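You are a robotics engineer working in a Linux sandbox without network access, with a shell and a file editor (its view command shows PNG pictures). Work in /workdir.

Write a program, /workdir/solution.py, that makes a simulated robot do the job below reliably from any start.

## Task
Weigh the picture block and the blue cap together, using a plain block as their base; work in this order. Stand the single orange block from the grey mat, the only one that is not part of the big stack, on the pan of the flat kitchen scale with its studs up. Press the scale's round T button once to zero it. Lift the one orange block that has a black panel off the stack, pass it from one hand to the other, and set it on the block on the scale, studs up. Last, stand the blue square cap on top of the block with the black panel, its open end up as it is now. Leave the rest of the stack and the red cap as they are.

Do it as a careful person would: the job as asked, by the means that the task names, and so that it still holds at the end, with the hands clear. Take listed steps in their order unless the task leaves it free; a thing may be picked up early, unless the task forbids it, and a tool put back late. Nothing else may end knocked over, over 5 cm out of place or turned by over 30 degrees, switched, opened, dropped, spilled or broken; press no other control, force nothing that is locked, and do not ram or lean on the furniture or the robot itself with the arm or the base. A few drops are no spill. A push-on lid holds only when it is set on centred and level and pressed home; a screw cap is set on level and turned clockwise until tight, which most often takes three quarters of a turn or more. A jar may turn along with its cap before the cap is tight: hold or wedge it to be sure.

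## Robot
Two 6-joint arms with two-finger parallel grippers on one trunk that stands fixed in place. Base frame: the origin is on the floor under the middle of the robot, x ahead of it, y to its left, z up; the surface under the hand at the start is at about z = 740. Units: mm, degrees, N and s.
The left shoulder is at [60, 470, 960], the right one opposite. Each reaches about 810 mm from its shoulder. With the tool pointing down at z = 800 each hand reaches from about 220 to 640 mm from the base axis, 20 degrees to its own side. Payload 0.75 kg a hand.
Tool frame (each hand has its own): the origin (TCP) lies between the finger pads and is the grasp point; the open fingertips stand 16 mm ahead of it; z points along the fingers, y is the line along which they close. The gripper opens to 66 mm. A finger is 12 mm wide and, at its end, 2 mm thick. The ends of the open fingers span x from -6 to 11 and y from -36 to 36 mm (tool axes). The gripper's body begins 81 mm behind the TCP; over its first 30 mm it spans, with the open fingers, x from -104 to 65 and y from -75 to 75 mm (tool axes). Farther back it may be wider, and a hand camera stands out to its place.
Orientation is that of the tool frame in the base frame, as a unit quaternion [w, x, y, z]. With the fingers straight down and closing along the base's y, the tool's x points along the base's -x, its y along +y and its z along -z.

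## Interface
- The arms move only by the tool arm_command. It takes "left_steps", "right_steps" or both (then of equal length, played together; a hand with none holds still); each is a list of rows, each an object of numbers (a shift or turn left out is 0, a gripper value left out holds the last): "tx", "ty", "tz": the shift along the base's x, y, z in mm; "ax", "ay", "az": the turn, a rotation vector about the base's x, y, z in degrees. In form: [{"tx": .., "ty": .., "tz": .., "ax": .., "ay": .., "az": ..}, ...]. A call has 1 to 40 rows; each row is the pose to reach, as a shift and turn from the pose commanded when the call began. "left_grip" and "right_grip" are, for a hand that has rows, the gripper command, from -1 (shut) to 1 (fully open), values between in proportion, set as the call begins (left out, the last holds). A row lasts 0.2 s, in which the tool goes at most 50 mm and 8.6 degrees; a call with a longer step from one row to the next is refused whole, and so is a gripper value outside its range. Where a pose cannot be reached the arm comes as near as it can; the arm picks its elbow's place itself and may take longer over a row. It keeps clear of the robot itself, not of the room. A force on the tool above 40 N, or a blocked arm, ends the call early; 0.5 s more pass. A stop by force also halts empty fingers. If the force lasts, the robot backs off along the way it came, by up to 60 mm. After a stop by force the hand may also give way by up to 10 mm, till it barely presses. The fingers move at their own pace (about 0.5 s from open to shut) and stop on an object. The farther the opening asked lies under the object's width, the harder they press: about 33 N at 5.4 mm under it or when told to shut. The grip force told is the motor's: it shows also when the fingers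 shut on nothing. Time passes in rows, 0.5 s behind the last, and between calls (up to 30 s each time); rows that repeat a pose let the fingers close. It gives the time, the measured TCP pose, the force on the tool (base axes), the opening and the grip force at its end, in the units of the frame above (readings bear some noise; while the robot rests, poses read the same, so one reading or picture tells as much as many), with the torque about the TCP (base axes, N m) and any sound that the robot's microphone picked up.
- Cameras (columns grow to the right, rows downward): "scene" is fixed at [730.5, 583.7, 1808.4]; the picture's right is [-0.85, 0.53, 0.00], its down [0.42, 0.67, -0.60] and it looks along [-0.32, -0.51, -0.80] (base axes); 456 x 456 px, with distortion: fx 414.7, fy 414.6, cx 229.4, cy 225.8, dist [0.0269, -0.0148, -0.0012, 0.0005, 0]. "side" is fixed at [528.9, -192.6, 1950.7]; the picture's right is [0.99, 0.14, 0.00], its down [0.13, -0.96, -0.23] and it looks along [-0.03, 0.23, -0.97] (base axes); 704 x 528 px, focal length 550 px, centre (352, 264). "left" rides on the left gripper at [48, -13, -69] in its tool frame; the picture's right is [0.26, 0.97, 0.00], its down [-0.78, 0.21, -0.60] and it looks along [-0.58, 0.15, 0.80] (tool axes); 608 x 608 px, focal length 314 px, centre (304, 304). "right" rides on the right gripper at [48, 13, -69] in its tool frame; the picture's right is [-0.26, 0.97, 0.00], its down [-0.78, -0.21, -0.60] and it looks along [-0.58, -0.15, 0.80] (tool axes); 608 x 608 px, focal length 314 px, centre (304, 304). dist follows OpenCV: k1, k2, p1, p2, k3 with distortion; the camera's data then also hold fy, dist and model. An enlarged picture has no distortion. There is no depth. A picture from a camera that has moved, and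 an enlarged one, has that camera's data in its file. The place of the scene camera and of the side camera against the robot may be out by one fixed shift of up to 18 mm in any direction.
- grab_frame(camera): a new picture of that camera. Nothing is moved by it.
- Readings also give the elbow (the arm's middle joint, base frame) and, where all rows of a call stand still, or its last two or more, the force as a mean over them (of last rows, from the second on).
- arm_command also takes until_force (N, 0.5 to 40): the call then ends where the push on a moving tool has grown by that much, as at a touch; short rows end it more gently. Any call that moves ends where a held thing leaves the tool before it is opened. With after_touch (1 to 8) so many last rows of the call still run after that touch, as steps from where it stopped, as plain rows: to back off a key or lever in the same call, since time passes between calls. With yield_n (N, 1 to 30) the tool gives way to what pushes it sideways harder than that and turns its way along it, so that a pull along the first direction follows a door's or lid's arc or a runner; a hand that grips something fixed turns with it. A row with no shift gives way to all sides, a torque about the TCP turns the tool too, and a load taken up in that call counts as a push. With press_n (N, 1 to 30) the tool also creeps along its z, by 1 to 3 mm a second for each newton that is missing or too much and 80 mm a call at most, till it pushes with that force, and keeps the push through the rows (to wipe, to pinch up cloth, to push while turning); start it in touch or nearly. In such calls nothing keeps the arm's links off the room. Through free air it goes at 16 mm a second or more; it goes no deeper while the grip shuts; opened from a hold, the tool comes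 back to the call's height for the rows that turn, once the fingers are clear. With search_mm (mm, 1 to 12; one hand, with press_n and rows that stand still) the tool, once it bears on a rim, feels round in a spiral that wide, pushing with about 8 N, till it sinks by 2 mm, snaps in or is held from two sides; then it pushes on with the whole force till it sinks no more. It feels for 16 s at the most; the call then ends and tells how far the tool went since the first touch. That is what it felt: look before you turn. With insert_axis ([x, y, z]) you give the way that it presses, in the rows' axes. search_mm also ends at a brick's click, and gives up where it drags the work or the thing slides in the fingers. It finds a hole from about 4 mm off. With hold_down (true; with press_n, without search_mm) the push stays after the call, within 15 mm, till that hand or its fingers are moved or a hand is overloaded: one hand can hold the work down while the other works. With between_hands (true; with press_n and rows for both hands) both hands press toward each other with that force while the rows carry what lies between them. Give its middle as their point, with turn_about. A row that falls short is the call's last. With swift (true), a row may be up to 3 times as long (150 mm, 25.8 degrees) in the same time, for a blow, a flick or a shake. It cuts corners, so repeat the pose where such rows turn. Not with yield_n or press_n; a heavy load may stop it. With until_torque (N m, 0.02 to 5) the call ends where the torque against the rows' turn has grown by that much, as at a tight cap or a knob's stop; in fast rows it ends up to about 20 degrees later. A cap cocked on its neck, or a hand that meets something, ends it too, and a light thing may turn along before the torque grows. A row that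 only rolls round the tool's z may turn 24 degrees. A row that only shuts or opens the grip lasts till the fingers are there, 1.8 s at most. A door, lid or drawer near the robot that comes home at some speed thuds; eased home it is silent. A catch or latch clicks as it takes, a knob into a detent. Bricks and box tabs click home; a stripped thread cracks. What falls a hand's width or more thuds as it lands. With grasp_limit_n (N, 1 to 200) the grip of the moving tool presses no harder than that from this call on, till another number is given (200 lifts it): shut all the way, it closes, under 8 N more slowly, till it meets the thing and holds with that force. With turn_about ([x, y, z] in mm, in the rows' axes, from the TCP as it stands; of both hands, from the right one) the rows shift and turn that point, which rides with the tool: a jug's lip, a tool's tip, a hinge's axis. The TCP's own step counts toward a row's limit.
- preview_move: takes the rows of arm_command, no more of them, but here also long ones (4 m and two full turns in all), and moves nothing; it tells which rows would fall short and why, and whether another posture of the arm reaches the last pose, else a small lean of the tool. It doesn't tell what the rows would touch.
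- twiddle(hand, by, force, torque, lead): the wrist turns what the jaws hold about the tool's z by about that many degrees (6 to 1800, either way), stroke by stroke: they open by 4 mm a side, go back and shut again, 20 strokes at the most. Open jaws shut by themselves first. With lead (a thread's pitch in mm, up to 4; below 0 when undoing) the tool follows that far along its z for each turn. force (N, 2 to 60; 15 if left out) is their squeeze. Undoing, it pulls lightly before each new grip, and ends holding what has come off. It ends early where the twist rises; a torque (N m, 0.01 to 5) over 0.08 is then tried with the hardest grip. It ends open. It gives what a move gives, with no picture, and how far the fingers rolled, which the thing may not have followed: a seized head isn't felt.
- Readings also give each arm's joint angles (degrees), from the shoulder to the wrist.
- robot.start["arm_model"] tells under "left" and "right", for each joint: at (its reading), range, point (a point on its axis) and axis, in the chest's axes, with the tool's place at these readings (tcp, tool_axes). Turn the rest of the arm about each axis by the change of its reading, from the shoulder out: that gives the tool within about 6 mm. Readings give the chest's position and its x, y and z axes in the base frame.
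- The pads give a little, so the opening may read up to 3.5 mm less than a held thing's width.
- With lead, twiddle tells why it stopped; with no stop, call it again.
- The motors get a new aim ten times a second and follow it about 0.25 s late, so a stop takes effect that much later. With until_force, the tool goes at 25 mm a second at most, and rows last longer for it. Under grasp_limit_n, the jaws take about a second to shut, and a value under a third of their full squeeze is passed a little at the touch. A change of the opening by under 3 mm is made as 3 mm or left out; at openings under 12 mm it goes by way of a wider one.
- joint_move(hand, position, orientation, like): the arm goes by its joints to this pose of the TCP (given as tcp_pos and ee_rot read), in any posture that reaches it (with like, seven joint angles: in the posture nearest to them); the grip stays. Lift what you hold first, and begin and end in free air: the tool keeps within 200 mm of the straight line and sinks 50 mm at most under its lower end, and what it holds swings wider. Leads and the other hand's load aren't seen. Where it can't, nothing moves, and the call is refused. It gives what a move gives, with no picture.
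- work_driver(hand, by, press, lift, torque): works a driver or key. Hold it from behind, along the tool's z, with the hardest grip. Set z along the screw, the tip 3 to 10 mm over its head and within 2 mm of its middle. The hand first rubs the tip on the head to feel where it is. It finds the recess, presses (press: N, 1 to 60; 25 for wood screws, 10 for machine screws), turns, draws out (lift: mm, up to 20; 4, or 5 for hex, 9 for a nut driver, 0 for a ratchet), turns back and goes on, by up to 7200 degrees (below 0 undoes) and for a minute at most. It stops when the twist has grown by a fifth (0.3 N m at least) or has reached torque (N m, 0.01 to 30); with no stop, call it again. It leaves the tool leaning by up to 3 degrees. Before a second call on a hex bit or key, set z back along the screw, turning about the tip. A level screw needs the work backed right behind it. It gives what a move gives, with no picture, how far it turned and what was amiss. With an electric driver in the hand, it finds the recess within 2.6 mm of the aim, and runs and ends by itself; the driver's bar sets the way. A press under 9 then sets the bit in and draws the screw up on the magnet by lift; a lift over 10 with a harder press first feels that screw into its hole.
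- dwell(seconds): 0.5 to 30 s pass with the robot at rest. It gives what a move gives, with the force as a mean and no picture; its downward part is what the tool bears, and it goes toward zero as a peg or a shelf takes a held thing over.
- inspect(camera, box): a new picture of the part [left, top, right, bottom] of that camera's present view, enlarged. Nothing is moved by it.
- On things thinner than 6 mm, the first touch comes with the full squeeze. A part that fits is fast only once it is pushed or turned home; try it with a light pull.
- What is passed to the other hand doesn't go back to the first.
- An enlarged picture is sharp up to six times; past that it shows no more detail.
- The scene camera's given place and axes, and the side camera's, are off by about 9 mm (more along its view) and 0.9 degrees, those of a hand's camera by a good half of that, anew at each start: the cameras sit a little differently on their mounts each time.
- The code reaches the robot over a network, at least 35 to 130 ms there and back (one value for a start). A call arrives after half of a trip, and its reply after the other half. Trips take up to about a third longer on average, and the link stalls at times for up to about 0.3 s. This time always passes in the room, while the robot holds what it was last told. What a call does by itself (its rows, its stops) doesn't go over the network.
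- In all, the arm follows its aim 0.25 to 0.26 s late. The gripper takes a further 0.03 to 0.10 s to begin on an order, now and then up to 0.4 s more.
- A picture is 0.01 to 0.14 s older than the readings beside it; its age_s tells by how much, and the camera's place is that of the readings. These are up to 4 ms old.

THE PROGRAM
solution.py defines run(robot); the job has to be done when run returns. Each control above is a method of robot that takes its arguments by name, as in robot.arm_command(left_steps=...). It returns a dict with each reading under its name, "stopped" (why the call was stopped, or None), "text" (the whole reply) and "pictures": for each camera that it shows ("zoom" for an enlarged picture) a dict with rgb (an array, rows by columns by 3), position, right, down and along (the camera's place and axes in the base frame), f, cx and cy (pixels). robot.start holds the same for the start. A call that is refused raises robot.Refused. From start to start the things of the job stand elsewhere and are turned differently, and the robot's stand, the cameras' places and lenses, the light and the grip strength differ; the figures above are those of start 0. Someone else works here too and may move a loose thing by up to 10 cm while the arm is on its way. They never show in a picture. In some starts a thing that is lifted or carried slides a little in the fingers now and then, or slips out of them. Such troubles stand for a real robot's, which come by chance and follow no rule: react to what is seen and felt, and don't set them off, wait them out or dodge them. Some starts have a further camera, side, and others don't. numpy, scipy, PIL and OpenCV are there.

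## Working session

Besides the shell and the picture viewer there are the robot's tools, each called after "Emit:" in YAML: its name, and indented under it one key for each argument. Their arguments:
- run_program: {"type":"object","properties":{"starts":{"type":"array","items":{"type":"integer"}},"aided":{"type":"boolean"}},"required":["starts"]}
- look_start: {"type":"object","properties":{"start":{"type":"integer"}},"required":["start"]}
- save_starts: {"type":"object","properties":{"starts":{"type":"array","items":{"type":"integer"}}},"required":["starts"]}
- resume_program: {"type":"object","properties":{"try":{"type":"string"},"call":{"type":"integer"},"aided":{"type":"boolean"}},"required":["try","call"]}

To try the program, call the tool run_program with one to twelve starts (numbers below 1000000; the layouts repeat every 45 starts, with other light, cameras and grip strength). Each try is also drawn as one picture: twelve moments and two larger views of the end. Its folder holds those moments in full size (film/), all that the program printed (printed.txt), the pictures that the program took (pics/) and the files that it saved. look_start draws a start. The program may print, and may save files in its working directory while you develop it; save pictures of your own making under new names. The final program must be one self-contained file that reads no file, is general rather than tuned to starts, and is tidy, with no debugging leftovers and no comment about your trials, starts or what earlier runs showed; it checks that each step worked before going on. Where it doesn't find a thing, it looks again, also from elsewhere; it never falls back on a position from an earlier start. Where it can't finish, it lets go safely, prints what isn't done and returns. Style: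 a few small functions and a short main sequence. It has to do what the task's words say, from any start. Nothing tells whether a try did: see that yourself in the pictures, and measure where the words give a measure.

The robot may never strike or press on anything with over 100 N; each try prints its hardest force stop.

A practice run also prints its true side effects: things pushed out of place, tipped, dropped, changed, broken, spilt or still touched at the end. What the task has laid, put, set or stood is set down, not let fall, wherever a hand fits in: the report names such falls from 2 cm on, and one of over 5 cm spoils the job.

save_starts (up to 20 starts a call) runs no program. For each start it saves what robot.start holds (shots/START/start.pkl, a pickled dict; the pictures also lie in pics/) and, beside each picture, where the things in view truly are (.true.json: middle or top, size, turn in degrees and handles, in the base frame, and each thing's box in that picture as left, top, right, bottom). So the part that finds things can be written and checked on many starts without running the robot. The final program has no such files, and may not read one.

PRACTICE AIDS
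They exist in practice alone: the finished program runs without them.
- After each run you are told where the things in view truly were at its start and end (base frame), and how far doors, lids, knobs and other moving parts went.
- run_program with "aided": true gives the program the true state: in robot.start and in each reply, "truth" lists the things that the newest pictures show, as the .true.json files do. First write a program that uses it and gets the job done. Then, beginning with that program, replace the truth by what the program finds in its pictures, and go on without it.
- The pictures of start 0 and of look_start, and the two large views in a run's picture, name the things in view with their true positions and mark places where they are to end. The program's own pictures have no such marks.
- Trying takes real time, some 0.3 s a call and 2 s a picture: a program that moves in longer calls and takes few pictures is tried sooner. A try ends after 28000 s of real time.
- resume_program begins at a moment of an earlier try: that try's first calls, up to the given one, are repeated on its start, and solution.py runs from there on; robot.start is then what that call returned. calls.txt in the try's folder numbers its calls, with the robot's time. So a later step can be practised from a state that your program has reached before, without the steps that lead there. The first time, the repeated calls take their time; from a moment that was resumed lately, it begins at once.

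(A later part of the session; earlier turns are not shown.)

Emit:
run_program:
  starts: [212,213,214,215,216,217,218,219,225,226,227,228]
  aided: true

```text
start 212: the program ran to its end; ended at 455 s after 337 calls; force stops 0; side effects: none; picture: runs/070_start212/film.png
truly, at the start (base frame, mm): block middle [589.0, -314.0, 803.0], turned -32.0 degrees; scale pan top [348.0, 119.0, 758.0], turned -90.0 degrees; scale tare button middle [244.0, 64.0, 759.0], slid to -0.0 (shut 0.0, open 2.0); star block middle [694.0, 183.0, 962.0], turned -93.0 degrees; cap marker middle [357.0, -180.0, 787.0], turned -12.0 degrees; cap marker middle [340.0, 339.0, 787.0], turned -90.0 degrees
truly, at the end (base frame, mm): block middle [355.0, 119.0, 821.0], turned 20.0 degrees; scale tare button middle [244.0, 64.0, 759.0], slid to -0.0 (shut 0.0, open 2.0); star block middle [355.0, 117.0, 923.0], turned -160.0 degrees; cap marker middle [351.0, 118.0, 1034.0], turned 80.0 degrees
truly, parts that move: scale tare button slides from 0 (shut) to 2 (open) mm: -0 at the start, -0 to 2 on the way, -0 at the end
Setback: the blue cap is not where it was

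start 213: the program ran to its end; ended at 353 s after 274 calls; force stops 0; side effects: none; picture: runs/070_start213/film.png
truly, at the start (base frame, mm): block middle [584.0, -202.0, 803.0], turned -142.0 degrees; scale pan top [367.0, 50.0, 758.0], turned -90.0 degrees; scale tare button middle [263.0, -5.0, 759.0], slid to -0.0 (shut 0.0, open 2.0); star block middle [744.0, 283.0, 962.0], turned -93.0 degrees; cap marker middle [305.0, -275.0, 787.0], turned -120.0 degrees
truly, at the end (base frame, mm): block middle [372.0, 47.0, 821.0], turned -160.0 degrees; scale tare button middle [263.0, -5.0, 759.0], slid to -0.0 (shut 0.0, open 2.0); star block middle [374.0, 45.0, 923.0], turned -160.0 degrees; cap marker middle [374.0, 43.0, 1034.0], turned -10.0 degrees
truly, parts that move: scale tare button slides from 0 (shut) to 2 (open) mm: -0 at the start, -0 to 2 on the way, -0 at the end
Setback: the picture block slipped out of the left hand

start 214: the program ran to its end; ended at 387 s after 291 calls; force stops 0; side effects: none; picture: runs/070_start214/film.png
truly, at the start (base frame, mm): block middle [683.0, -210.0, 803.0], turned -80.0 degrees; scale pan top [322.0, 50.0, 758.0], turned -90.0 degrees; scale tare button middle [218.0, -5.0, 759.0], slid to -0.0 (shut 0.0, open 2.0); star block middle [744.0, 283.0, 962.0], turned -93.0 degrees; cap marker middle [250.0, -201.0, 787.0], turned -84.0 degrees; cap marker middle [314.0, 270.0, 787.0], turned -90.0 degrees
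truly, at the end (base frame, mm): block middle [345.0, 52.0, 821.0], turned 20.0 degrees; scale tare button middle [218.0, -5.0, 759.0], slid to -0.0 (shut 0.0, open 2.0); star block middle [345.0, 50.0, 923.0], turned -160.0 degrees; cap marker middle [343.0, 49.0, 1034.0], turned -146.0 degrees
truly, parts that move: scale tare button slides from 0 (shut) to 2 (open) mm: -0 at the start, -0 to 2 on the way, -0 at the end
Setback: not found standing: scale
Setback: the picture block slipped out of the left hand
Setback: the blue cap is not where it was

start 215: the program ran to its end; ended at 297 s after 246 calls; force stops 0; side effects: none; picture: runs/070_start215/film.png
truly, at the start (base frame, mm): block middle [650.0, -236.0, 803.0], turned -119.0 degrees; scale pan top [348.0, 30.0, 758.0], turned -90.0 degrees; scale tare button middle [244.0, -25.0, 759.0], slid to -0.0 (shut 0.0, open 2.0); star block middle [694.0, 333.0, 962.0], turned -93.0 degrees; cap marker middle [372.0, -261.0, 787.0], turned -77.0 degrees
truly, at the end (base frame, mm): block middle [348.0, 28.0, 821.0], turned -150.0 degrees; scale tare button middle [244.0, -25.0, 759.0], slid to -0.0 (shut 0.0, open 2.0); star block middle [348.0, 25.0, 923.0], turned -150.0 degrees; cap marker middle [348.0, 24.0, 1034.0], turned -91.0 degrees
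truly, parts that move: scale tare button slides from 0 (shut) to 2 (open) mm: -0 at the start, -0 to 2 on the way, -0 at the end

start 216: the program ran to its end; ended at 280 s after 236 calls; force stops 0; side effects: none; picture: runs/070_start216/film.png
truly, at the start (base frame, mm): block middle [631.0, -337.0, 803.0], turned -130.0 degrees; scale pan top [348.0, -66.0, 758.0], turned -90.0 degrees; scale tare button middle [244.0, -121.0, 759.0], slid to -0.0 (shut 0.0, open 2.0); star block middle [694.0, 233.0, 962.0], turned -93.0 degrees; cap marker middle [368.0, -356.0, 787.0], turned -164.0 degrees
truly, at the end (base frame, mm): block middle [365.0, -65.0, 821.0], turned -170.0 degrees; scale pan top [348.0, -66.0, 758.0], turned -90.0 degrees; scale tare button middle [244.0, -121.0, 759.0], slid to -0.0 (shut 0.0, open 2.0); star block middle [365.0, -66.0, 923.0], turned -171.0 degrees; cap marker middle [364.0, -63.0, 1034.0], turned 174.0 degrees
truly, parts that move: scale tare button slides from 0 (shut) to 2 (open) mm: -0 at the start, -0 to 2 on the way, -0 at the end

start 217: the program ran to its end; ended at 492 s after 359 calls; force stops 0; side effects: none; picture: runs/070_start217/film.png
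truly, at the start (base frame, mm): block middle [666.0, -138.0, 803.0], turned -155.0 degrees; scale pan top [360.0, 200.0, 758.0], turned -90.0 degrees; scale tare button middle [256.0, 145.0, 759.0], slid to -0.0 (shut 0.0, open 2.0); star block middle [794.0, 433.0, 962.0], turned -93.0 degrees; cap marker middle [399.0, 11.0, 787.0], turned -124.0 degrees
truly, at the end (base frame, mm): block middle [378.0, 197.0, 821.0], turned -179.0 degrees; scale tare button middle [256.0, 145.0, 759.0], slid to -0.0 (shut 0.0, open 2.0); star block middle [379.0, 195.0, 923.0], turned -180.0 degrees; cap marker middle [378.0, 193.0, 1034.0], turned -156.0 degrees
truly, parts that move: scale tare button slides from 0 (shut) to 2 (open) mm: -0 at the start, -0 to 2 on the way, -0 at the end
Setback: the plain block slipped out of the right hand
Setback: the blue cap is not where it was

start 218: the program ran to its end; ended at 370 s after 274 calls; force stops 0; side effects: none; picture: runs/070_start218/film.png
truly, at the start (base frame, mm): block middle [614.0, -228.0, 803.0], turned 94.0 degrees; scale pan top [348.0, 25.0, 758.0], turned -90.0 degrees; scale tare button middle [244.0, -30.0, 759.0], slid to -0.0 (shut 0.0, open 2.0); star block middle [694.0, 333.0, 962.0], turned -93.0 degrees; cap marker middle [322.0, -293.0, 787.0], turned -79.0 degrees; cap marker middle [340.0, 245.0, 787.0], turned -90.0 degrees
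truly, at the end (base frame, mm): block middle [349.0, 25.0, 821.0], turned 31.0 degrees; scale tare button middle [244.0, -30.0, 759.0], slid to -0.0 (shut 0.0, open 2.0); star block middle [348.0, 26.0, 923.0], turned -149.0 degrees; cap marker middle [346.0, 28.0, 1034.0], turned -89.0 degrees
truly, parts that move: scale tare button slides from 0 (shut) to 2 (open) mm: -0 at the start, -0 to 2 on the way, -0 at the end
Setback: the plain block slipped out of the right hand
Setback: the plain block slipped out of the right hand

start 219: the program ran to its end; ended at 370 s after 299 calls; force stops 0; side effects: none; picture: runs/070_start219/film.png
truly, at the start (base frame, mm): block middle [641.0, -276.0, 803.0], turned -120.0 degrees; scale pan top [398.0, 171.0, 758.0], turned -90.0 degrees; scale tare button middle [294.0, 116.0, 759.0], slid to -0.0 (shut 0.0, open 2.0); star block middle [744.0, 283.0, 962.0], turned -93.0 degrees; cap marker middle [397.0, -111.0, 787.0], turned 147.0 degrees
truly, at the end (base frame, mm): block middle [395.0, 170.0, 821.0], turned -150.0 degrees; scale pan top [398.0, 171.0, 758.0], turned -90.0 degrees; scale tare button middle [294.0, 116.0, 759.0], slid to -0.0 (shut 0.0, open 2.0); star block middle [397.0, 168.0, 923.0], turned -151.0 degrees; cap marker middle [393.0, 170.0, 1034.0], turned 150.0 degrees
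truly, parts that move: scale tare button slides from 0 (shut) to 2 (open) mm: -0 at the start, -0 to 2 on the way, -0 at the end

start 225: the program ran to its end; ended at 323 s after 266 calls; force stops 0; side effects: none; picture: runs/070_start225/film.png
truly, at the start (base frame, mm): block middle [675.0, -210.0, 803.0], turned 135.0 degrees; scale pan top [398.0, -30.0, 758.0], turned -90.0 degrees; scale tare button middle [294.0, -85.0, 759.0], slid to -0.0 (shut 0.0, open 2.0); star block middle [744.0, 233.0, 962.0], turned -93.0 degrees; cap marker middle [350.0, -236.0, 787.0], turned 116.0 degrees
truly, at the end (base frame, mm): block middle [399.0, -31.0, 821.0], turned -162.0 degrees; scale tare button middle [294.0, -85.0, 759.0], slid to -0.0 (shut 0.0, open 2.0); star block middle [398.0, -34.0, 923.0], turned -162.0 degrees; cap marker middle [396.0, -35.0, 1034.0], turned 32.0 degrees
truly, parts that move: scale tare button slides from 0 (shut) to 2 (open) mm: -0 at the start, -0 to 2 on the way, -0 at the end
Setback: the blue cap is not where it was

start 226: the program ran to its end; ended at 281 s after 267 calls; force stops 0; side effects: none; picture: runs/070_start226/film.png
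truly, at the start (base frame, mm): block middle [665.0, -259.0, 803.0], turned -128.0 degrees; scale pan top [348.0, 201.0, 758.0], turned -90.0 degrees; scale tare button middle [244.0, 146.0, 759.0], slid to -0.0 (shut 0.0, open 2.0); star block middle [694.0, 283.0, 962.0], turned -93.0 degrees; cap marker middle [350.0, 42.0, 787.0], turned -107.0 degrees; cap marker middle [340.0, 421.0, 787.0], turned -90.0 degrees; block middle [702.0, 489.0, 962.0], turned -93.0 degrees
truly, at the end (base frame, mm): block middle [359.0, 198.0, 821.0], turned -140.0 degrees; scale tare button middle [244.0, 146.0, 759.0], slid to -0.0 (shut 0.0, open 2.0); star block middle [358.0, 195.0, 923.0], turned -140.0 degrees; cap marker middle [355.0, 193.0, 1034.0], turned 176.0 degrees
truly, parts that move: scale tare button slides from 0 (shut) to 2 (open) mm: -0 at the start, -0 to 2 on the way, -0 at the end

start 227: the program ran to its end; ended at 384 s after 314 calls; force stops 0; side effects: none; picture: runs/070_start227/film.png
truly, at the start (base frame, mm): block middle [617.0, -308.0, 803.0], turned 20.0 degrees; scale pan top [348.0, 149.0, 758.0], turned -90.0 degrees; scale tare button middle [244.0, 94.0, 759.0], slid to -0.0 (shut 0.0, open 2.0); star block middle [694.0, 283.0, 962.0], turned -93.0 degrees; cap marker middle [318.0, -177.0, 787.0], turned 103.0 degrees; cap marker middle [340.0, 369.0, 787.0], turned -90.0 degrees
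truly, at the end (base frame, mm): block middle [359.0, 149.0, 821.0], turned 29.0 degrees; scale tare button middle [244.0, 94.0, 759.0], slid to -0.0 (shut 0.0, open 2.0); star block middle [357.0, 149.0, 923.0], turned -151.0 degrees; cap marker middle [356.0, 152.0, 1034.0], turned -168.0 degrees
truly, parts that move: scale tare button slides from 0 (shut) to 2 (open) mm: -0 at the start, -0 to 2 on the way, -0 at the end
Setback: the blue cap is not seen where it should be
Setback: the blue cap is not seen where it should be

start 228: the program ran to its end; ended at 288 s after 234 calls; force stops 0; side effects: none; picture: runs/070_start228/film.png
truly, at the start (base frame, mm): block middle [567.0, -220.0, 803.0], turned -62.0 degrees; scale pan top [348.0, -55.0, 758.0], turned -90.0 degrees; scale tare button middle [244.0, -110.0, 759.0], slid to -0.0 (shut 0.0, open 2.0); star block middle [694.0, 233.0, 962.0], turned -93.0 degrees; cap marker middle [256.0, -275.0, 787.0], turned -75.0 degrees; block middle [702.0, 439.0, 962.0], turned -93.0 degrees
truly, at the end (base frame, mm): block middle [366.0, -56.0, 821.0], turned 10.0 degrees; scale pan top [348.0, -55.0, 758.0], turned -90.0 degrees; scale tare button middle [244.0, -110.0, 759.0], slid to -0.0 (shut 0.0, open 2.0); star block middle [367.0, -57.0, 923.0], turned -171.0 degrees; cap marker middle [365.0, -58.0, 1034.0], turned -140.0 degrees
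truly, parts that move: scale tare button slides from 0 (shut) to 2 (open) mm: -0 at the start, -0 to 2 on the way, -0 at the end
```

```bash
cd /workdir && grep -vE "recheck|truth" runs/070_start214/log.txt | awk '$1<75' | cut -c1-300 | head -40; echo ------; grep -vE "recheck" runs/070_start227/log.txt | awk '$1>235 && $1<345' | cut -c1-260 | head -70
```

```text
  1.4 travel left (35 35 35 35) 35
  3.6 travel right (35 35 35 35) 35
  5.1 travel left (35 35 35 35) 35
 18.8 travel left (35 35 35 35) 35
 22.4 travel right (35 35 35 35) 35
 24.1 travel right (35 35 35 35) 35
 26.4 map #3 plain block ((0.96 316) (0.90 327) (0.92 159) (0.88 217) (0.25 49)) ([ 675.2 -216.1  739.7] [733.8 279.1 899.3] [ 240.9 -205.9  740.4] [307.8 263.6 739.4] [601.2 409.4 739.6])
 26.4 SETBACK not found standing: scale ((block (683.00 -210.00 803.00) -80.00 0) (star block (744.00 283.00 962.00) -93.00 0) (cap marker (250.00 -201.00 787.00) -84.00 0))
 26.4 travel left (35 35 35 35) 35
 39.9 travel left (35 35 35 35) 35
 43.5 travel right (35 35 35 35) 35
 45.2 travel right (35 35 35 35) 35
 47.6 map #6 plain block ((0.96 310) (0.93 343) (0.92 157) (0.92 227) (0.78 202)) ([ 681.2 -214.4  740.4] [737.3 281.6 899. ] [ 246.9 -204.3  740.4] [310.3 265.5 739.1] [302.9  45.7 740.2])
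 47.6 STEP standing the plain block on the scale
 47.6 plan plain block 4.10 right [  34.4   19.4  122.3 -140.4   36.8  -24.9] [338.9  45.7 758.2] False
 47.6 travel right (35 35 35 35) 35
 58.4 locate plain block (1.00)
 58.4 sight #7 plain block 1.00 99 [ 0.1 -4.5  1.3  0.5 -1.  -0.6]
 61.7 locate plain block (1.00)
 61.7 sight #8 plain block 1.00 99 [-0.5 -0.3 -0.5  0.  -0.4  0. ]
 71.0 gripped 53.30 32.20 [ 1.9  1.4 -3.9 -0.2 -0.4  0.2]
 74.1 delivery 2.15
 74.1 carry [  29.4   34.    98.  -138.2   26.7  -32.3] [  38.5   34.5   92.6  -97.4  -63.6 -122.7] 0.68 z [ 58 158 139 130 133 148 103]
------
251.1 locate blue cap (1.00)
251.1 sight #40 blue cap 1.00 99 [-3.6 -4.5 -1.1  2.3 -0.5 -1.7]
255.2 locate blue cap (1.00)
255.2 sight #41 blue cap 1.00 99 [ 0.5  2.2 -0.7 -0.4 -0.1 -0.2]
262.8 gripped 7.20 32.80 [-0.3 -0.2 -0.3 -0.5  0.3  0.1]
264.6 carry [ 52.7  12.5 111.8  -0.7  58.5 -52.7] [  67.7   28.8   85.2   -2.7   66.5 -113.3] 58.46 z [43 43 43 44 44 44]
264.6 locate blue cap (0.84)
264.6 watch #42 blue cap (0.84) [ 2.2 -3.2 -1.2 -0.6 -1.7  1.2] 1.45
264.6 truth blue cap (317.00 -175.00 831.00) 103.00 tilt 1 | est [ 319.9 -181.4  829.3] 14.94 1.45
264.6 carry [ 52.7  12.5 111.8  -0.7  58.5 -52.7] [  68.    29.7   83.1   -2.3   69.4 -112.1] 58.46 z [42 42 43 43 44 45]
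268.5 locate blue cap (0.00 0.00 0.00 0.00 0.00 0.00 0.00 0.00 0.00 0.00)
268.5 watch #43 blue cap (0.00) [-2.  -1.9  3.6 -0.3  0.2 -1.3] 1.69
268.5 SETBACK the blue cap is not seen where it should be ((block (359.00 149.00 821.00) 29.00 0) (star block (357.00 149.00 923.00) -151.00 0) (cap marker (248.00 2.00 832.00) 178.00 2) (scale (330.00 149.00 749.00) -90.00 0) (cap marker (340.00 369.00 787.00
268.5 locate plain block (0.78 0.78 0.00)
268.5 locate picture block (0.96)
268.5 locate red cap (0.77)
268.5 locate scale (1.00)
268.5 STEP standing the blue cap on top
268.5 delivery inf
268.5 carry [  66.9   30.3   82.8   -1.2   70.  -113.6] [  66.    23.3   93.9   -2.4   64.9 -113.8] 64.93 z [40 40 40 42 45 45]
268.5 locate blue cap (0.00 0.00 0.00 0.00 0.00 0.00 0.00 0.00 0.00 0.00)
268.5 watch #44 blue cap (0.00) [-2.2 -1.7  3.6 -0.2  0.2 -1.2] 1.72
268.5 carry [  66.9   30.3   82.8   -1.2   70.  -113.6] [  66.    23.3   93.9   -2.4   64.9 -113.8] 64.93 z [40 40 40 42 45 45]
272.1 locate blue cap (0.92)
272.1 watch #45 blue cap (0.92) [-5.2 -3.4 -1.2  1.7 -0.5 -3.7] 2.03
272.1 truth blue cap (245.00 -32.00 835.00) 178.00 tilt 1 | est [244.4 -41.9 830.5] 86.33 2.03
272.1 room 40.00
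274.6 locate blue cap (0.92)
274.6 watch #46 blue cap (0.92) [-1.1 -0.3 -0.9  0.2 -0.3 -0.1] 0.23
274.6 truth blue cap (250.00 -30.00 815.00) -178.00 tilt 3 | est [248.7 -40.9 810.1] 90.04 0.23
276.4 down [-0.2  0.9 -2.4  0.6 -0.3 -0.4] (0.30 2.50 4.60)
277.3 down [ 1.3  2.7 -6.4  0.7 -0.1  0.1] (-6.50 -14.40 7.80)
277.3 locate blue cap (0.00 0.00 0.00 0.00 0.00 0.00 0.00 0.00 0.00 0.00)
277.3 watch #47 blue cap (0.00) [0. 0. 0. 0. 0. 0.] 0.69
277.3 SETBACK the blue cap is not seen where it should be ((block (359.00 149.00 821.00) 29.00 0) (star block (357.00 149.00 923.00) -151.00 0) (cap marker (253.00 -25.00 787.00) -178.00 0) (scale (330.00 149.00 749.00) -90.00 0) (cap marker (340.00 369.00 787
279.0 locate plain block (0.79 0.79 0.00)
279.0 locate picture block (0.95)
279.0 locate red cap (0.76)
279.0 locate scale (1.00)
279.0 STEP standing the blue cap on top
279.0 delivery inf
279.0 carry [  65.2   28.9   90.5   -2.5   65.6 -118.6] [  63.    19.9   98.9   -2.9   65.1 -120.5] 65.13 z [14 14 14 29 44 44]
279.0 locate blue cap (0.00 0.00 0.00 0.00 0.00 0.00 0.00 0.00 0.00 0.00)
279.0 watch #48 blue cap (0.00) [-0.2 -0.   0.2  0.4 -0.   0.5] 0.62
279.0 carry [  65.2   28.9   90.5   -2.5   65.6 -118.6] [  63.    19.9   98.9   -2.9   65.1 -120.5] 65.13 z [14 14 14 29 44 44]
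282.4 locate blue cap (0.98)
282.4 watch #49 blue cap (0.98) [-1.6 -4.5 -4.4  1.  -2.  -0.6] 3.05
282.4 truth blue cap (255.00 -66.00 841.00) -178.00 tilt 2 | est [249.6 -82.1 830.8] 89.61 3.05
282.4 room 40.00
286.7 locate blue cap (0.98)
286.7 watch #50 blue cap (0.98) [-1.3 -1.8 -2.3 -0.9  0.4  1.3] 0.48
286.7 truth blue cap (256.00 -62.00 821.00) -177.00 tilt 3 | est [249.4 -78.8 810.3] 91.07 0.48
288.4 down [-1.  -0.3 -2.2 -0.1 -0.1  0.2] (1.90 2.60 4.80)
289.4 down [ 1.2  1.5 -9.7  0.7 -0.4 -0.3] (1.30 3.20 7.50)
290.3 down [  1.8   2.2 -12.2   0.4  -0.3  -0.3] (-6.00 -13.50 8.60)
290.3 locate blue cap (0.78)
290.3 watch #51 blue cap (0.78) [-1.1  0.7  0.5  1.   0.2  1.9] 1.49
290.3 truth blue cap (258.00 -60.00 787.00) -179.00 tilt 1 | est [250.6 -78.4 775.3] 91.65 1.49
295.1 locate blue cap (0.94)
295.1 watch #52 blue cap (0.94) [10.7 12.3 -0.1  0.  -0.   0.1] 0.00
295.1 truth blue cap (257.00 -61.00 787.00) -179.00 tilt 0 | est [259.3 -66.2 786.9] 92.08 0.00
295.1 travel right (35 35 35 35) 35
299.1 locate blue cap (0.94)
299.1 watch #53 blue cap (0.94) [ 0.1  0.  -0.1 -0.  -0.   0. ] 0.01
299.1 truth blue cap (257.00 -61.00 787.00) -179.00 tilt 0 | est [259.4 -66.2 786.9] 92.13 0.01
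299.1 plan blue cap 7.29 left [ -68.2   15.9   96.2  -15.1   40.4 -151.2] [356.8 141.7 985.7] False
299.1 travel left (35 35 34.30 35) 35
333.4 locate blue cap (1.00)
333.4 sight #54 blue cap 1.00 99 [ 2.3 -5.2 -1.7 -0.3  0.2  0.3]
336.6 locate blue cap (1.00)
```

```bash
cd /workdir && python3 fin.py && python3 -c "import solution" && grep -nE "note|truth|CELL|open\(|pickle|#" solution.py | grep -v "\.open(\|def open" ; python3 -m pyflakes solution.py 2>&1 | head; cp solution.py final_v2.py; cp -r src src_bak6; diff final_v1.py final_v2.py | head -220
```

```text
1656 lines 167 functions
20:# ---------------------------------------------------------------- geometry
75:# ---------------------------------------------------------------- shapes of the things
210:# ---------------------------------------------------------------- pictures and model fitting
452:# ---------------------------------------------------------------- kinematics and clearance
562:# ---------------------------------------------------------------- an arm
728:# ---------------------------------------------------------------- the work cell and looking at it
1015:# ---------------------------------------------------------------- planning
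1343:# ---------------------------------------------------------------- handling things
1530:# ---------------------------------------------------------------- the job
python3.13: No module named pyflakes
82c82
< STACK_FOOT = TABLE + 57.0 + BODY
---
> STACK_FOOT, STACK_FROM_EDGE = TABLE + 57.0 + BODY, 540.0
174c174
<     return shape.add_mark(window, (0, 0, 1), GREEN, 3.0).add_mark(disc, (0, 0, 1), DARKER)
---
>     return shape.add_mark(window, (0, 0, 1), GREEN, 4.5).add_mark(disc, (0, 0, 1), DARKER)
747c747
<         self.robot, self.readings, self.clicks, self.tried = robot, robot.start, 0, []
---
>         self.robot, self.readings, self.clicks, self.tried, self.new_holds = robot, robot.start, 0, [], 0
750c750
<         self.corrections = {name: np.eye(4) for name in robot.start["pictures"] if name not in SHOULDER}
---
>         self.corrections = {name: np.eye(4) for name in ("side", "scene") if name in robot.start["pictures"]}
919c919
< def fit_map(cell, found, given):
---
> def fit_map(cell, sought, given):
921c921,923
<     views = list(given)
---
>     views, found = list(given), [thing for thing in sought if thing.T is not None]
>     if not found:
>         return
938c940
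<     views = [cell.fixed_view(name) for name in sorted(cell.corrections, reverse=True)]
---
>     views = [cell.fixed_view(name) for name in cell.corrections]
946a949,950
>     if cell.surveyed:
>         fit_map(cell, sought, given)
951,953c955
<     found = [thing for thing in sought if thing.T is not None]
<     if found:
<         fit_map(cell, found, given)
---
>     fit_map(cell, sought, given)
957a960
>         cell.corrections = dict(reversed(cell.corrections.items()))
976,982c979,987
< def shows_weight(scale, view):
<     """Whether there is writing at both ends of the scale's display; "0 g" takes up only its middle."""
<     patches = np.add(DISPLAY, [list(product(range(-8, 9), end * np.arange(17, 27), [0])) for end in (-1, 1)])
<     pixels = view.project(apply(scale.T, patches))[0]
<     green = sample(view.rgb, pixels)[..., 1]
<     ink = np.mean(green < 0.6 * np.percentile(green, 75, axis=1, keepdims=True), 1)
<     return view.sees(pixels).all() and ink.min() > 0.05
---
> def shows_weight(cell, view):
>     """Whether writing is in plain sight at both ends of the scale's display; "0 g" takes up only its middle."""
>     ends = [list(product(range(-8, 9), end * np.arange(17, 27), [0])) for end in (-1, 1)]
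>     points = apply(cell.scale.T @ shift(*DISPLAY), ends)
>     pixels = view.project(points)[0]
>     light = sample(view.rgb, pixels).max(-1)
>     ink = np.mean(light < 0.6 * np.percentile(light, 75, axis=1, keepdims=True), 1)
>     hidden = ray_entries(cell.base, view.T[:3, 3], np.vstack(points) + (6, 0, 0)).min() < 1
>     return view.sees(pixels).all() and not hidden and ink.min() > 0.05
996c1001,1002
<     shares = locate(cell, [thing] + supports, views, {thing: LOOSE if holder else RESTING} | slack, guesses, 30)
---
>     spread = LOOSE * (1 if len(views) > 1 else 0.4) if holder else RESTING
>     shares = locate(cell, [thing] + supports, views, {thing: spread} | slack, guesses, 30)
1064,1065c1070,1072
<     cost = (32 / (q[..., 2] - 20).clip(1e-3)) ** 2 + (8 / (leeway(q) - 1).clip(1e-3)) ** 2
<     return cost + np.logical_not(swinging) * (13 / np.abs(q[..., 4]).clip(1e-3)) ** 3
---
>     elbow, wrist = q[..., 2], np.abs(q[..., 4])
>     cost = (32 / (elbow - 20).clip(1e-3)) ** 2 + (50 - elbow).clip(0) / 2 + (8 / (leeway(q) - 1).clip(1e-3)) ** 2
>     return cost + np.logical_not(swinging) * np.where(wrist < 3, 200, (13 / wrist.clip(6.5)) ** 3)
1100a1108,1111
> def tries_near(cell, tool, within):
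>     return sum(max(gap(tool, T)) < within for T in cell.tried)
> 
> 
1104c1115
<     failed = 2 * sum(max(gap(tool, T)) < 12 for T in cell.tried)
---
>     failed = 2 * tries_near(cell, tool, 12)
1125a1137,1143
> def laden_hull(thing, grasp):
>     """Balls that outline a hand and its load, lowered by as much as they may sag."""
>     load = bulk(thing)
>     hull = np.vstack([gripper_hull(OPEN), np.c_[apply(inv(grasp), load), np.zeros(len(load))]])
>     return hull - SAG * np.ptp(load[:, 0]) * np.r_[grasp[2, :3], 0]
> 
> 
1128,1131c1146
<     start, load = drawn_out(cell, start), bulk(thing)
<     load[load[:, 2] < 1, 2] = -SAG * np.ptp(load[:, 0])
<     load = apply(inv(grasp), load)
<     hull, best = np.vstack([gripper_hull(OPEN), np.c_[load, np.zeros(len(load))]]), (100, None)
---
>     start, hull, best = drawn_out(cell, start), laden_hull(thing, grasp), (100, None)
1156c1171,1172
<     return cost / 2 + path_cost(cell, arm, path, gripper_hull(OPEN), cell.things(thing), REST)
---
>     failed = 3 * tries_near(cell, goal @ grasp, 30)
>     return failed + cost / 2 + path_cost(cell, arm, path, gripper_hull(OPEN), cell.things(thing), REST)
1207c1223,1224
<     """Poses on the table where a thing has room."""
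---
>     """Poses where a thing has room and stands wholly on the table, which ends short of the robot's stand."""
>     edge = cell.stack.T[0, 3] - STACK_FROM_EDGE
1209,1210c1226,1228
<              product(range(250, 600, 75), range(-360, 100, 40), range(0, 360, 30))]
<     return np.array([T for T in spots if room_at(cell, thing, T) > 35])
---
>              product(np.arange(max(250, edge + 75), 600, 75), range(-360, 100, 40), range(0, 360, 30))]
>     return np.array([T for T in spots if apply(T, thing.shape.corners[0])[:, 0].min() > edge + 15
>                      and room_at(cell, thing, T) > 35])
1250a1269,1276
> def topping_cost(cell, foot):
>     """About what it costs to stand the cap on a tower with this foot: with one hand, or else by way of the table."""
>     grasps, costs = cap_grasps()
>     tools = np.array([foot @ upright((0, 0, BODY + STUD_TOP), yaw) @ grasps for yaw in range(0, 360, 30)])
>     return min(np.min(costs + least_strain(arm, cell.cap.T @ grasps) + 1.5 * least_strain(arm, tools), initial=10)
>                for arm in (cell.left, cell.right))
> 
> 
1254,1260c1280,1288
<     for x, y, yaw in product((0, 10, 18), (-26, -13, 0, 13), range(70, 131, 10)):
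<         T = cell.scale.T @ upright(np.add(PAN, (x, y, 0)), yaw)
<         cost = (x / 20) ** 2 + (y / 15) ** 2 + ((yaw - 90) / 40) ** 2
<         cost += crowding(room_at(cell, cell.base, T, cell.scale))
<         cost += press_costs(cell, options, T, -0.2).min(initial=50)
<         cost += (grasp_costs + least_strain(cell.right, cell.picture.hover @ T @ shift(z=BODY) @ grasps)).min()
<         goals += [(T, cost), (T @ HALF_TURN, cost)]
---
>     for x, y in product((0, 10, 18), (-26, -13, 0, 13)):
>         foot = cell.scale.T @ shift(*PAN) @ shift(x, y)
>         spot_cost = (x / 20) ** 2 + (y / 15) ** 2 + topping_cost(cell, foot)
>         for yaw in range(70, 131, 10):
>             T = foot @ upright((0, 0, 0), yaw)
>             cost = spot_cost + ((yaw - 90) / 40) ** 2 + crowding(room_at(cell, cell.base, T, cell.scale))
>             cost += press_costs(cell, options, T, -0.2).min(initial=50)
>             cost += (grasp_costs + least_strain(cell.right, T @ shift(z=BODY + 35) @ grasps)).min()
>             goals += [(T, cost), (T @ HALF_TURN, cost)]
1399c1427,1431
<         arm.settle(target @ inv(arm.hold))
---
>         tool = target @ inv(arm.hold)
>         room = cell.room(arm, arm.line(arm.q, tool)[-1], gripper_hull(arm.width), cell.things(thing))
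>         if room < 3:
>             raise Setback(f"the {arm.hand} hand has no room to level the {thing.name}")
>         arm.settle(tool)
1422a1455
>     cell.tried.append(goal @ inv(arm.hold))
1439a1473,1482
> def bring_home(cell, arm, thing, goals, supports, limit):
>     """Sets the held thing on a goal or, if that costs too much with this hold, aside; later holds may cost more."""
>     plan = plan_delivery(cell, arm, goals) if arm.held is thing else Plan()
>     if plan.cost < limit + 6 * cell.new_holds:
>         set_down(cell, arm, plan.goal, supports)
>     else:
>         cell.new_holds += 1
>         put_aside(cell, arm)
> 
> 
1442c1485
<     for _ in range(4):
---
>     for _ in range(7):
1447c1490
<             plan = plan_delivery(cell, holder, goals) if holder.held is thing else Plan()
---
>             bring_home(cell, holder, thing, goals, supports, 13 if len(arms) > 1 else 25)
1452,1455c1495,1496
<         if plan.arm:
<             set_down(cell, plan.arm, plan.goal, [] if plan.sequel else supports)
<         else:
<             put_aside(cell, holder)
---
>             if plan.sequel:
>                 set_down(cell, plan.arm, plan.goal, [])
1521c1562
<     if shows_weight(cell.scale, sight(cell, plan.arm, [cell.scale])):
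---
>     if shows_weight(cell, sight(cell, plan.arm, [cell.scale])):
```

Emit:
run_program:
  starts: [40,41,42,43,44,1013,2047,30511,77777,123456,500009,987654]

```text
start 40: the program ran to its end; ended at 291 s after 236 calls; force stops 0; side effects: none; picture: runs/071_start40/film.png
truly, at the start (base frame, mm): block middle [579.0, -268.0, 803.0], turned -44.0 degrees; scale pan top [398.0, -25.0, 758.0], turned -90.0 degrees; scale tare button middle [294.0, -80.0, 759.0], slid to -0.0 (shut 0.0, open 2.0); star block middle [744.0, 283.0, 962.0], turned -93.0 degrees; cap marker middle [337.0, -279.0, 787.0], turned -154.0 degrees
truly, at the end (base frame, mm): block middle [398.0, -27.0, 821.0], turned 9.0 degrees; scale tare button middle [294.0, -80.0, 759.0], slid to -0.0 (shut 0.0, open 2.0); star block middle [399.0, -28.0, 923.0], turned -172.0 degrees; cap marker middle [399.0, -28.0, 1034.0], turned 172.0 degrees
truly, parts that move: scale tare button slides from 0 (shut) to 2 (open) mm: -0 at the start, -0 to 2 on the way, -0 at the end

start 41: the program ran to its end; ended at 534 s after 343 calls; force stops 0; side effects: none; picture: runs/071_start41/film.png
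truly, at the start (base frame, mm): block middle [581.0, -206.0, 803.0], turned -62.0 degrees; scale pan top [398.0, 8.0, 758.0], turned -90.0 degrees; scale tare button middle [294.0, -47.0, 759.0], slid to -0.0 (shut 0.0, open 2.0); star block middle [744.0, 283.0, 962.0], turned -93.0 degrees; cap marker middle [401.0, -212.0, 787.0], turned -84.0 degrees
truly, at the end (base frame, mm): block middle [398.0, 7.0, 821.0], turned 10.0 degrees; scale tare button middle [294.0, -47.0, 759.0], slid to -0.0 (shut 0.0, open 2.0); star block middle [399.0, 4.0, 923.0], turned -170.0 degrees; cap marker middle [398.0, 4.0, 1034.0], turned -94.0 degrees
truly, parts that move: scale tare button slides from 0 (shut) to 2 (open) mm: -0 at the start, -0 to 2 on the way, -0 at the end
Setback: the plain block slipped out of the right hand
Setback: the picture block slipped out of the left hand
Setback: the picture block slipped out of the left hand

start 42: the program ran to its end; ended at 317 s after 265 calls; force stops 0; side effects: none; picture: runs/071_start42/film.png
truly, at the start (base frame, mm): block middle [606.0, -244.0, 803.0], turned -101.0 degrees; scale pan top [364.0, 50.0, 758.0], turned -90.0 degrees; scale tare button middle [260.0, -5.0, 759.0], slid to -0.0 (shut 0.0, open 2.0); star block middle [744.0, 283.0, 962.0], turned -93.0 degrees; cap marker middle [414.0, -259.0, 787.0], turned -172.0 degrees; cap marker middle [356.0, 270.0, 787.0], turned -90.0 degrees
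truly, at the end (base frame, mm): block middle [362.0, 47.0, 821.0], turned -151.0 degrees; scale tare button middle [260.0, -5.0, 759.0], slid to -0.0 (shut 0.0, open 2.0); star block middle [360.0, 44.0, 923.0], turned -151.0 degrees; cap marker middle [361.0, 43.0, 1034.0], turned 180.0 degrees
truly, parts that move: scale tare button slides from 0 (shut) to 2 (open) mm: -0 at the start, -0 to 2 on the way, -0 at the end

start 43: the program ran to its end; ended at 338 s after 249 calls; force stops 0; side effects: none; picture: runs/071_start43/film.png
truly, at the start (base frame, mm): block middle [580.0, -234.0, 803.0], turned -35.0 degrees; scale pan top [348.0, 120.0, 758.0], turned -90.0 degrees; scale tare button middle [244.0, 65.0, 759.0], slid to -0.0 (shut 0.0, open 2.0); star block middle [694.0, 283.0, 962.0], turned -93.0 degrees; cap marker middle [268.0, -174.0, 787.0], turned -142.0 degrees
truly, at the end (base frame, mm): block middle [356.0, 120.0, 821.0], turned 21.0 degrees; scale tare button middle [244.0, 65.0, 759.0], slid to -0.0 (shut 0.0, open 2.0); star block middle [355.0, 120.0, 923.0], turned -159.0 degrees; cap marker middle [353.0, 118.0, 1034.0], turned -129.0 degrees
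truly, parts that move: scale tare button slides from 0 (shut) to 2 (open) mm: -0 at the start, -0 to 2 on the way, -0 at the end

start 44: the program ran to its end; ended at 330 s after 275 calls; force stops 0; side effects: none; picture: runs/071_start44/film.png
truly, at the start (base frame, mm): block middle [615.0, -134.0, 803.0], turned -162.0 degrees; scale pan top [365.0, 200.0, 758.0], turned -90.0 degrees; scale tare button middle [261.0, 145.0, 759.0], slid to -0.0 (shut 0.0, open 2.0); star block middle [794.0, 433.0, 962.0], turned -93.0 degrees; cap marker middle [428.0, -112.0, 787.0], turned 118.0 degrees
truly, at the end (base frame, mm): block middle [364.0, 185.0, 821.0], turned -140.0 degrees; scale tare button middle [261.0, 145.0, 759.0], slid to -0.0 (shut 0.0, open 2.0); star block middle [364.0, 182.0, 923.0], turned -140.0 degrees; cap marker middle [361.0, 183.0, 1034.0], turned 85.0 degrees
truly, parts that move: scale tare button slides from 0 (shut) to 2 (open) mm: -0 at the start, -0 to 2 on the way, -0 at the end

start 1013: the program ran to its end; ended at 304 s after 232 calls; force stops 0; side effects: none; picture: runs/071_start1013/film.png
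truly, at the start (base frame, mm): block middle [579.0, -383.0, 803.0], turned 88.0 degrees; scale pan top [348.0, -113.0, 758.0], turned -90.0 degrees; scale tare button middle [244.0, -168.0, 759.0], slid to -0.0 (shut 0.0, open 2.0); star block middle [694.0, 183.0, 962.0], turned -93.0 degrees; cap marker middle [300.0, -333.0, 787.0], turned 152.0 degrees
truly, at the end (base frame, mm): block middle [368.0, -114.0, 821.0], turned -170.0 degrees; scale pan top [348.0, -113.0, 758.0], turned -90.0 degrees; scale tare button middle [244.0, -168.0, 759.0], slid to -0.0 (shut 0.0, open 2.0); star block middle [370.0, -115.0, 923.0], turned -170.0 degrees; cap marker middle [367.0, -116.0, 1034.0], turned 115.0 degrees
truly, parts that move: scale tare button slides from 0 (shut) to 2 (open) mm: -0 at the start, -0 to 2 on the way, -0 at the end

start 2047: the program ran to its end; ended at 317 s after 271 calls; force stops 0; side effects: none; picture: runs/071_start2047/film.png
truly, at the start (base frame, mm): block middle [590.0, -271.0, 803.0], turned -139.0 degrees; scale pan top [348.0, 102.0, 758.0], turned -90.0 degrees; scale tare button middle [244.0, 47.0, 759.0], slid to -0.0 (shut 0.0, open 2.0); star block middle [694.0, 233.0, 962.0], turned -93.0 degrees; cap marker middle [324.0, -207.0, 787.0], turned -9.0 degrees; cap marker middle [340.0, 322.0, 787.0], turned -90.0 degrees
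truly, at the end (base frame, mm): block middle [358.0, 77.0, 821.0], turned -160.0 degrees; scale tare button middle [244.0, 47.0, 759.0], slid to -0.0 (shut 0.0, open 2.0); star block middle [359.0, 75.0, 923.0], turned -160.0 degrees; cap marker middle [360.0, 73.0, 1034.0], turned -9.0 degrees
truly, parts that move: scale tare button slides from 0 (shut) to 2 (open) mm: -0 at the start, -0 to 2 on the way, -0 at the end
Setback: the blue cap is not where it was

start 30511: the program ran to its end; ended at 314 s after 263 calls; force stops 0; side effects: none; picture: runs/071_start30511/film.png
truly, at the start (base frame, mm): block middle [665.0, -259.0, 803.0], turned -128.0 degrees; scale pan top [348.0, 201.0, 758.0], turned -90.0 degrees; scale tare button middle [244.0, 146.0, 759.0], slid to -0.0 (shut 0.0, open 2.0); star block middle [694.0, 283.0, 962.0], turned -93.0 degrees; cap marker middle [350.0, 42.0, 787.0], turned -107.0 degrees
truly, at the end (base frame, mm): block middle [356.0, 200.0, 821.0], turned -140.0 degrees; scale tare button middle [244.0, 146.0, 759.0], slid to -0.0 (shut 0.0, open 2.0); star block middle [355.0, 199.0, 923.0], turned -139.0 degrees; cap marker middle [355.0, 199.0, 1034.0], turned -170.0 degrees
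truly, parts that move: scale tare button slides from 0 (shut) to 2 (open) mm: -0 at the start, -0 to 2 on the way, -0 at the end

start 77777: the program ran to its end; ended at 342 s after 273 calls; force stops 0; side effects: none; picture: runs/071_start77777/film.png
truly, at the start (base frame, mm): block middle [550.0, -373.0, 803.0], turned -80.0 degrees; scale pan top [348.0, -16.0, 758.0], turned -90.0 degrees; scale tare button middle [244.0, -71.0, 759.0], slid to -0.0 (shut 0.0, open 2.0); star block middle [694.0, 183.0, 962.0], turned -93.0 degrees; cap marker middle [253.0, -306.0, 787.0], turned 91.0 degrees
truly, at the end (base frame, mm): block middle [366.0, -16.0, 821.0], turned 10.0 degrees; scale tare button middle [244.0, -71.0, 759.0], slid to -0.0 (shut 0.0, open 2.0); star block middle [366.0, -17.0, 923.0], turned -170.0 degrees; cap marker middle [364.0, -18.0, 1034.0], turned 40.0 degrees
truly, parts that move: scale tare button slides from 0 (shut) to 2 (open) mm: -0 at the start, -0 to 2 on the way, -0 at the end
Setback: the blue cap is not where it was

start 123456: the program ran to its end; ended at 352 s after 243 calls; force stops 0; side effects: none; picture: runs/071_start123456/film.png
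truly, at the start (base frame, mm): block middle [680.0, -289.0, 803.0], turned 105.0 degrees; scale pan top [348.0, 97.0, 758.0], turned -90.0 degrees; scale tare button middle [244.0, 42.0, 759.0], slid to -0.0 (shut 0.0, open 2.0); star block middle [694.0, 183.0, 962.0], turned -93.0 degrees; cap marker middle [292.0, -230.0, 787.0], turned -63.0 degrees; cap marker middle [340.0, 317.0, 787.0], turned -90.0 degrees
truly, at the end (base frame, mm): block middle [348.0, 84.0, 821.0], turned -151.0 degrees; scale tare button middle [244.0, 42.0, 759.0], slid to -0.0 (shut 0.0, open 2.0); star block middle [349.0, 82.0, 923.0], turned -151.0 degrees; cap marker middle [347.0, 81.0, 1034.0], turned -90.0 degrees
truly, parts that move: scale tare button slides from 0 (shut) to 2 (open) mm: -0 at the start, -0 to 2 on the way, -0 at the end
Setback: not found standing: picture block

start 500009: the program ran to its end; ended at 326 s after 279 calls; force stops 0; side effects: none; picture: runs/071_start500009/film.png
truly, at the start (base frame, mm): block middle [536.0, -259.0, 803.0], turned -85.0 degrees; scale pan top [348.0, -65.0, 758.0], turned -90.0 degrees; scale tare button middle [244.0, -120.0, 759.0], slid to -0.0 (shut 0.0, open 2.0); star block middle [694.0, 233.0, 962.0], turned -93.0 degrees; cap marker middle [242.0, -333.0, 787.0], turned -18.0 degrees
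truly, at the end (base frame, mm): block middle [367.0, -64.0, 821.0], turned 9.0 degrees; scale tare button middle [244.0, -120.0, 759.0], slid to -0.0 (shut 0.0, open 2.0); star block middle [366.0, -66.0, 923.0], turned -171.0 degrees; cap marker middle [364.0, -70.0, 1034.0], turned 68.0 degrees
truly, parts that move: scale tare button slides from 0 (shut) to 2 (open) mm: -0 at the start, -0 to 2 on the way, -0 at the end

start 987654: the program ran to its end; ended at 518 s after 160 calls; force stops 0; side effects: none; picture: runs/071_start987654/film.png
truly, at the start (base frame, mm): block middle [641.0, -276.0, 803.0], turned -120.0 degrees; scale pan top [398.0, 171.0, 758.0], turned -90.0 degrees; scale tare button middle [294.0, 116.0, 759.0], slid to -0.0 (shut 0.0, open 2.0); star block middle [744.0, 283.0, 962.0], turned -93.0 degrees; cap marker middle [397.0, -111.0, 787.0], turned 147.0 degrees; cap marker middle [390.0, 391.0, 787.0], turned -90.0 degrees
truly, at the end (base frame, mm): block middle [403.0, 178.0, 821.0], turned -144.0 degrees; scale tare button middle [294.0, 116.0, 759.0], slid to -0.0 (shut 0.0, open 2.0); star block middle [708.0, 140.0, 803.0], turned -93.0 degrees; cap marker middle [397.0, -111.0, 787.0], turned 147.0 degrees
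truly, parts that move: scale tare button slides from 0 (shut) to 2 (open) mm: -0 at the start, -0 to 2 on the way, -0 at the end
Setback: the picture block slipped out of the left hand
Setback: no hand can get at the picture block
Setback: no hand can get at the picture block
Setback: no hand can get at the picture block
Setback: no hand can get at the picture block
Setback: no hand can get at the picture block
Setback: no hand can get at the picture block
Setback: no hand can get at the picture block
Setback: no hand can get at the picture block
Setback: no hand can get at the picture block
Setback: no hand can get at the picture block
Setback: no hand can get at the picture block
Setback: no hand can get at the picture block
Setback: no hand can get at the picture block
Setback: no hand can get at the picture block
Setback: no hand can get at the picture block
Not done: passing the picture block on to the plain block; standing the blue cap on top
```

View /workdir/runs/071_start987654/film.png

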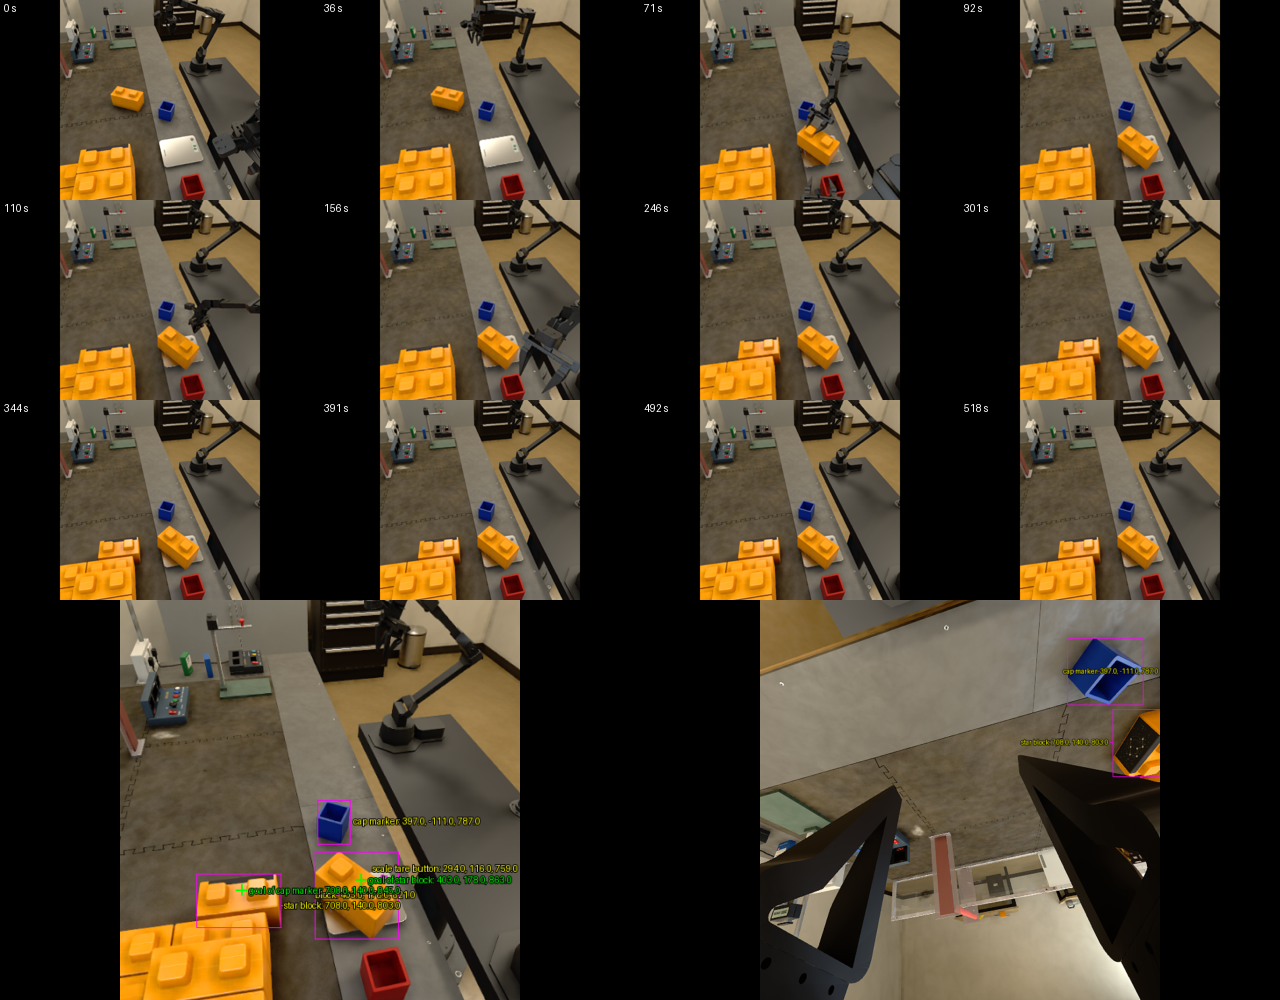

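```bash
cd /workdir && cat t31.py; python3 t31.py 071
```

```text
# the hand picture after the press: the last hand picture before the third pair of whole fixed pictures that follows a shut-finger view
import glob,sys,cv2,numpy as np,re
from dev import *
from u import loadpic
ims=[]
for d in sorted(sum((glob.glob('runs/%s*'%a) for a in sys.argv[1:]),[])):
    fs=sorted(glob.glob(d+'/pics/*.png'));kind=''.join('h' if re.search('left|right',f[-12:]) else 'z' if 'zoom' in f else 'F' for f in fs)
    ms=[m for m in re.finditer('(?<=F)hhh(?=F)',kind)]
    for m in ms:
        f=fs[m.end()-1];im=cv2.resize(cv2.imread(f)[:330],(304,165),interpolation=cv2.INTER_AREA)
        cv2.putText(im,d[5:].replace('start','')+' '+f.split('/')[-1][:3],(3,160),0,.5,(0,255,255),1);ims.append(im)
sheet(ims,5);print(len(ims))
12
```

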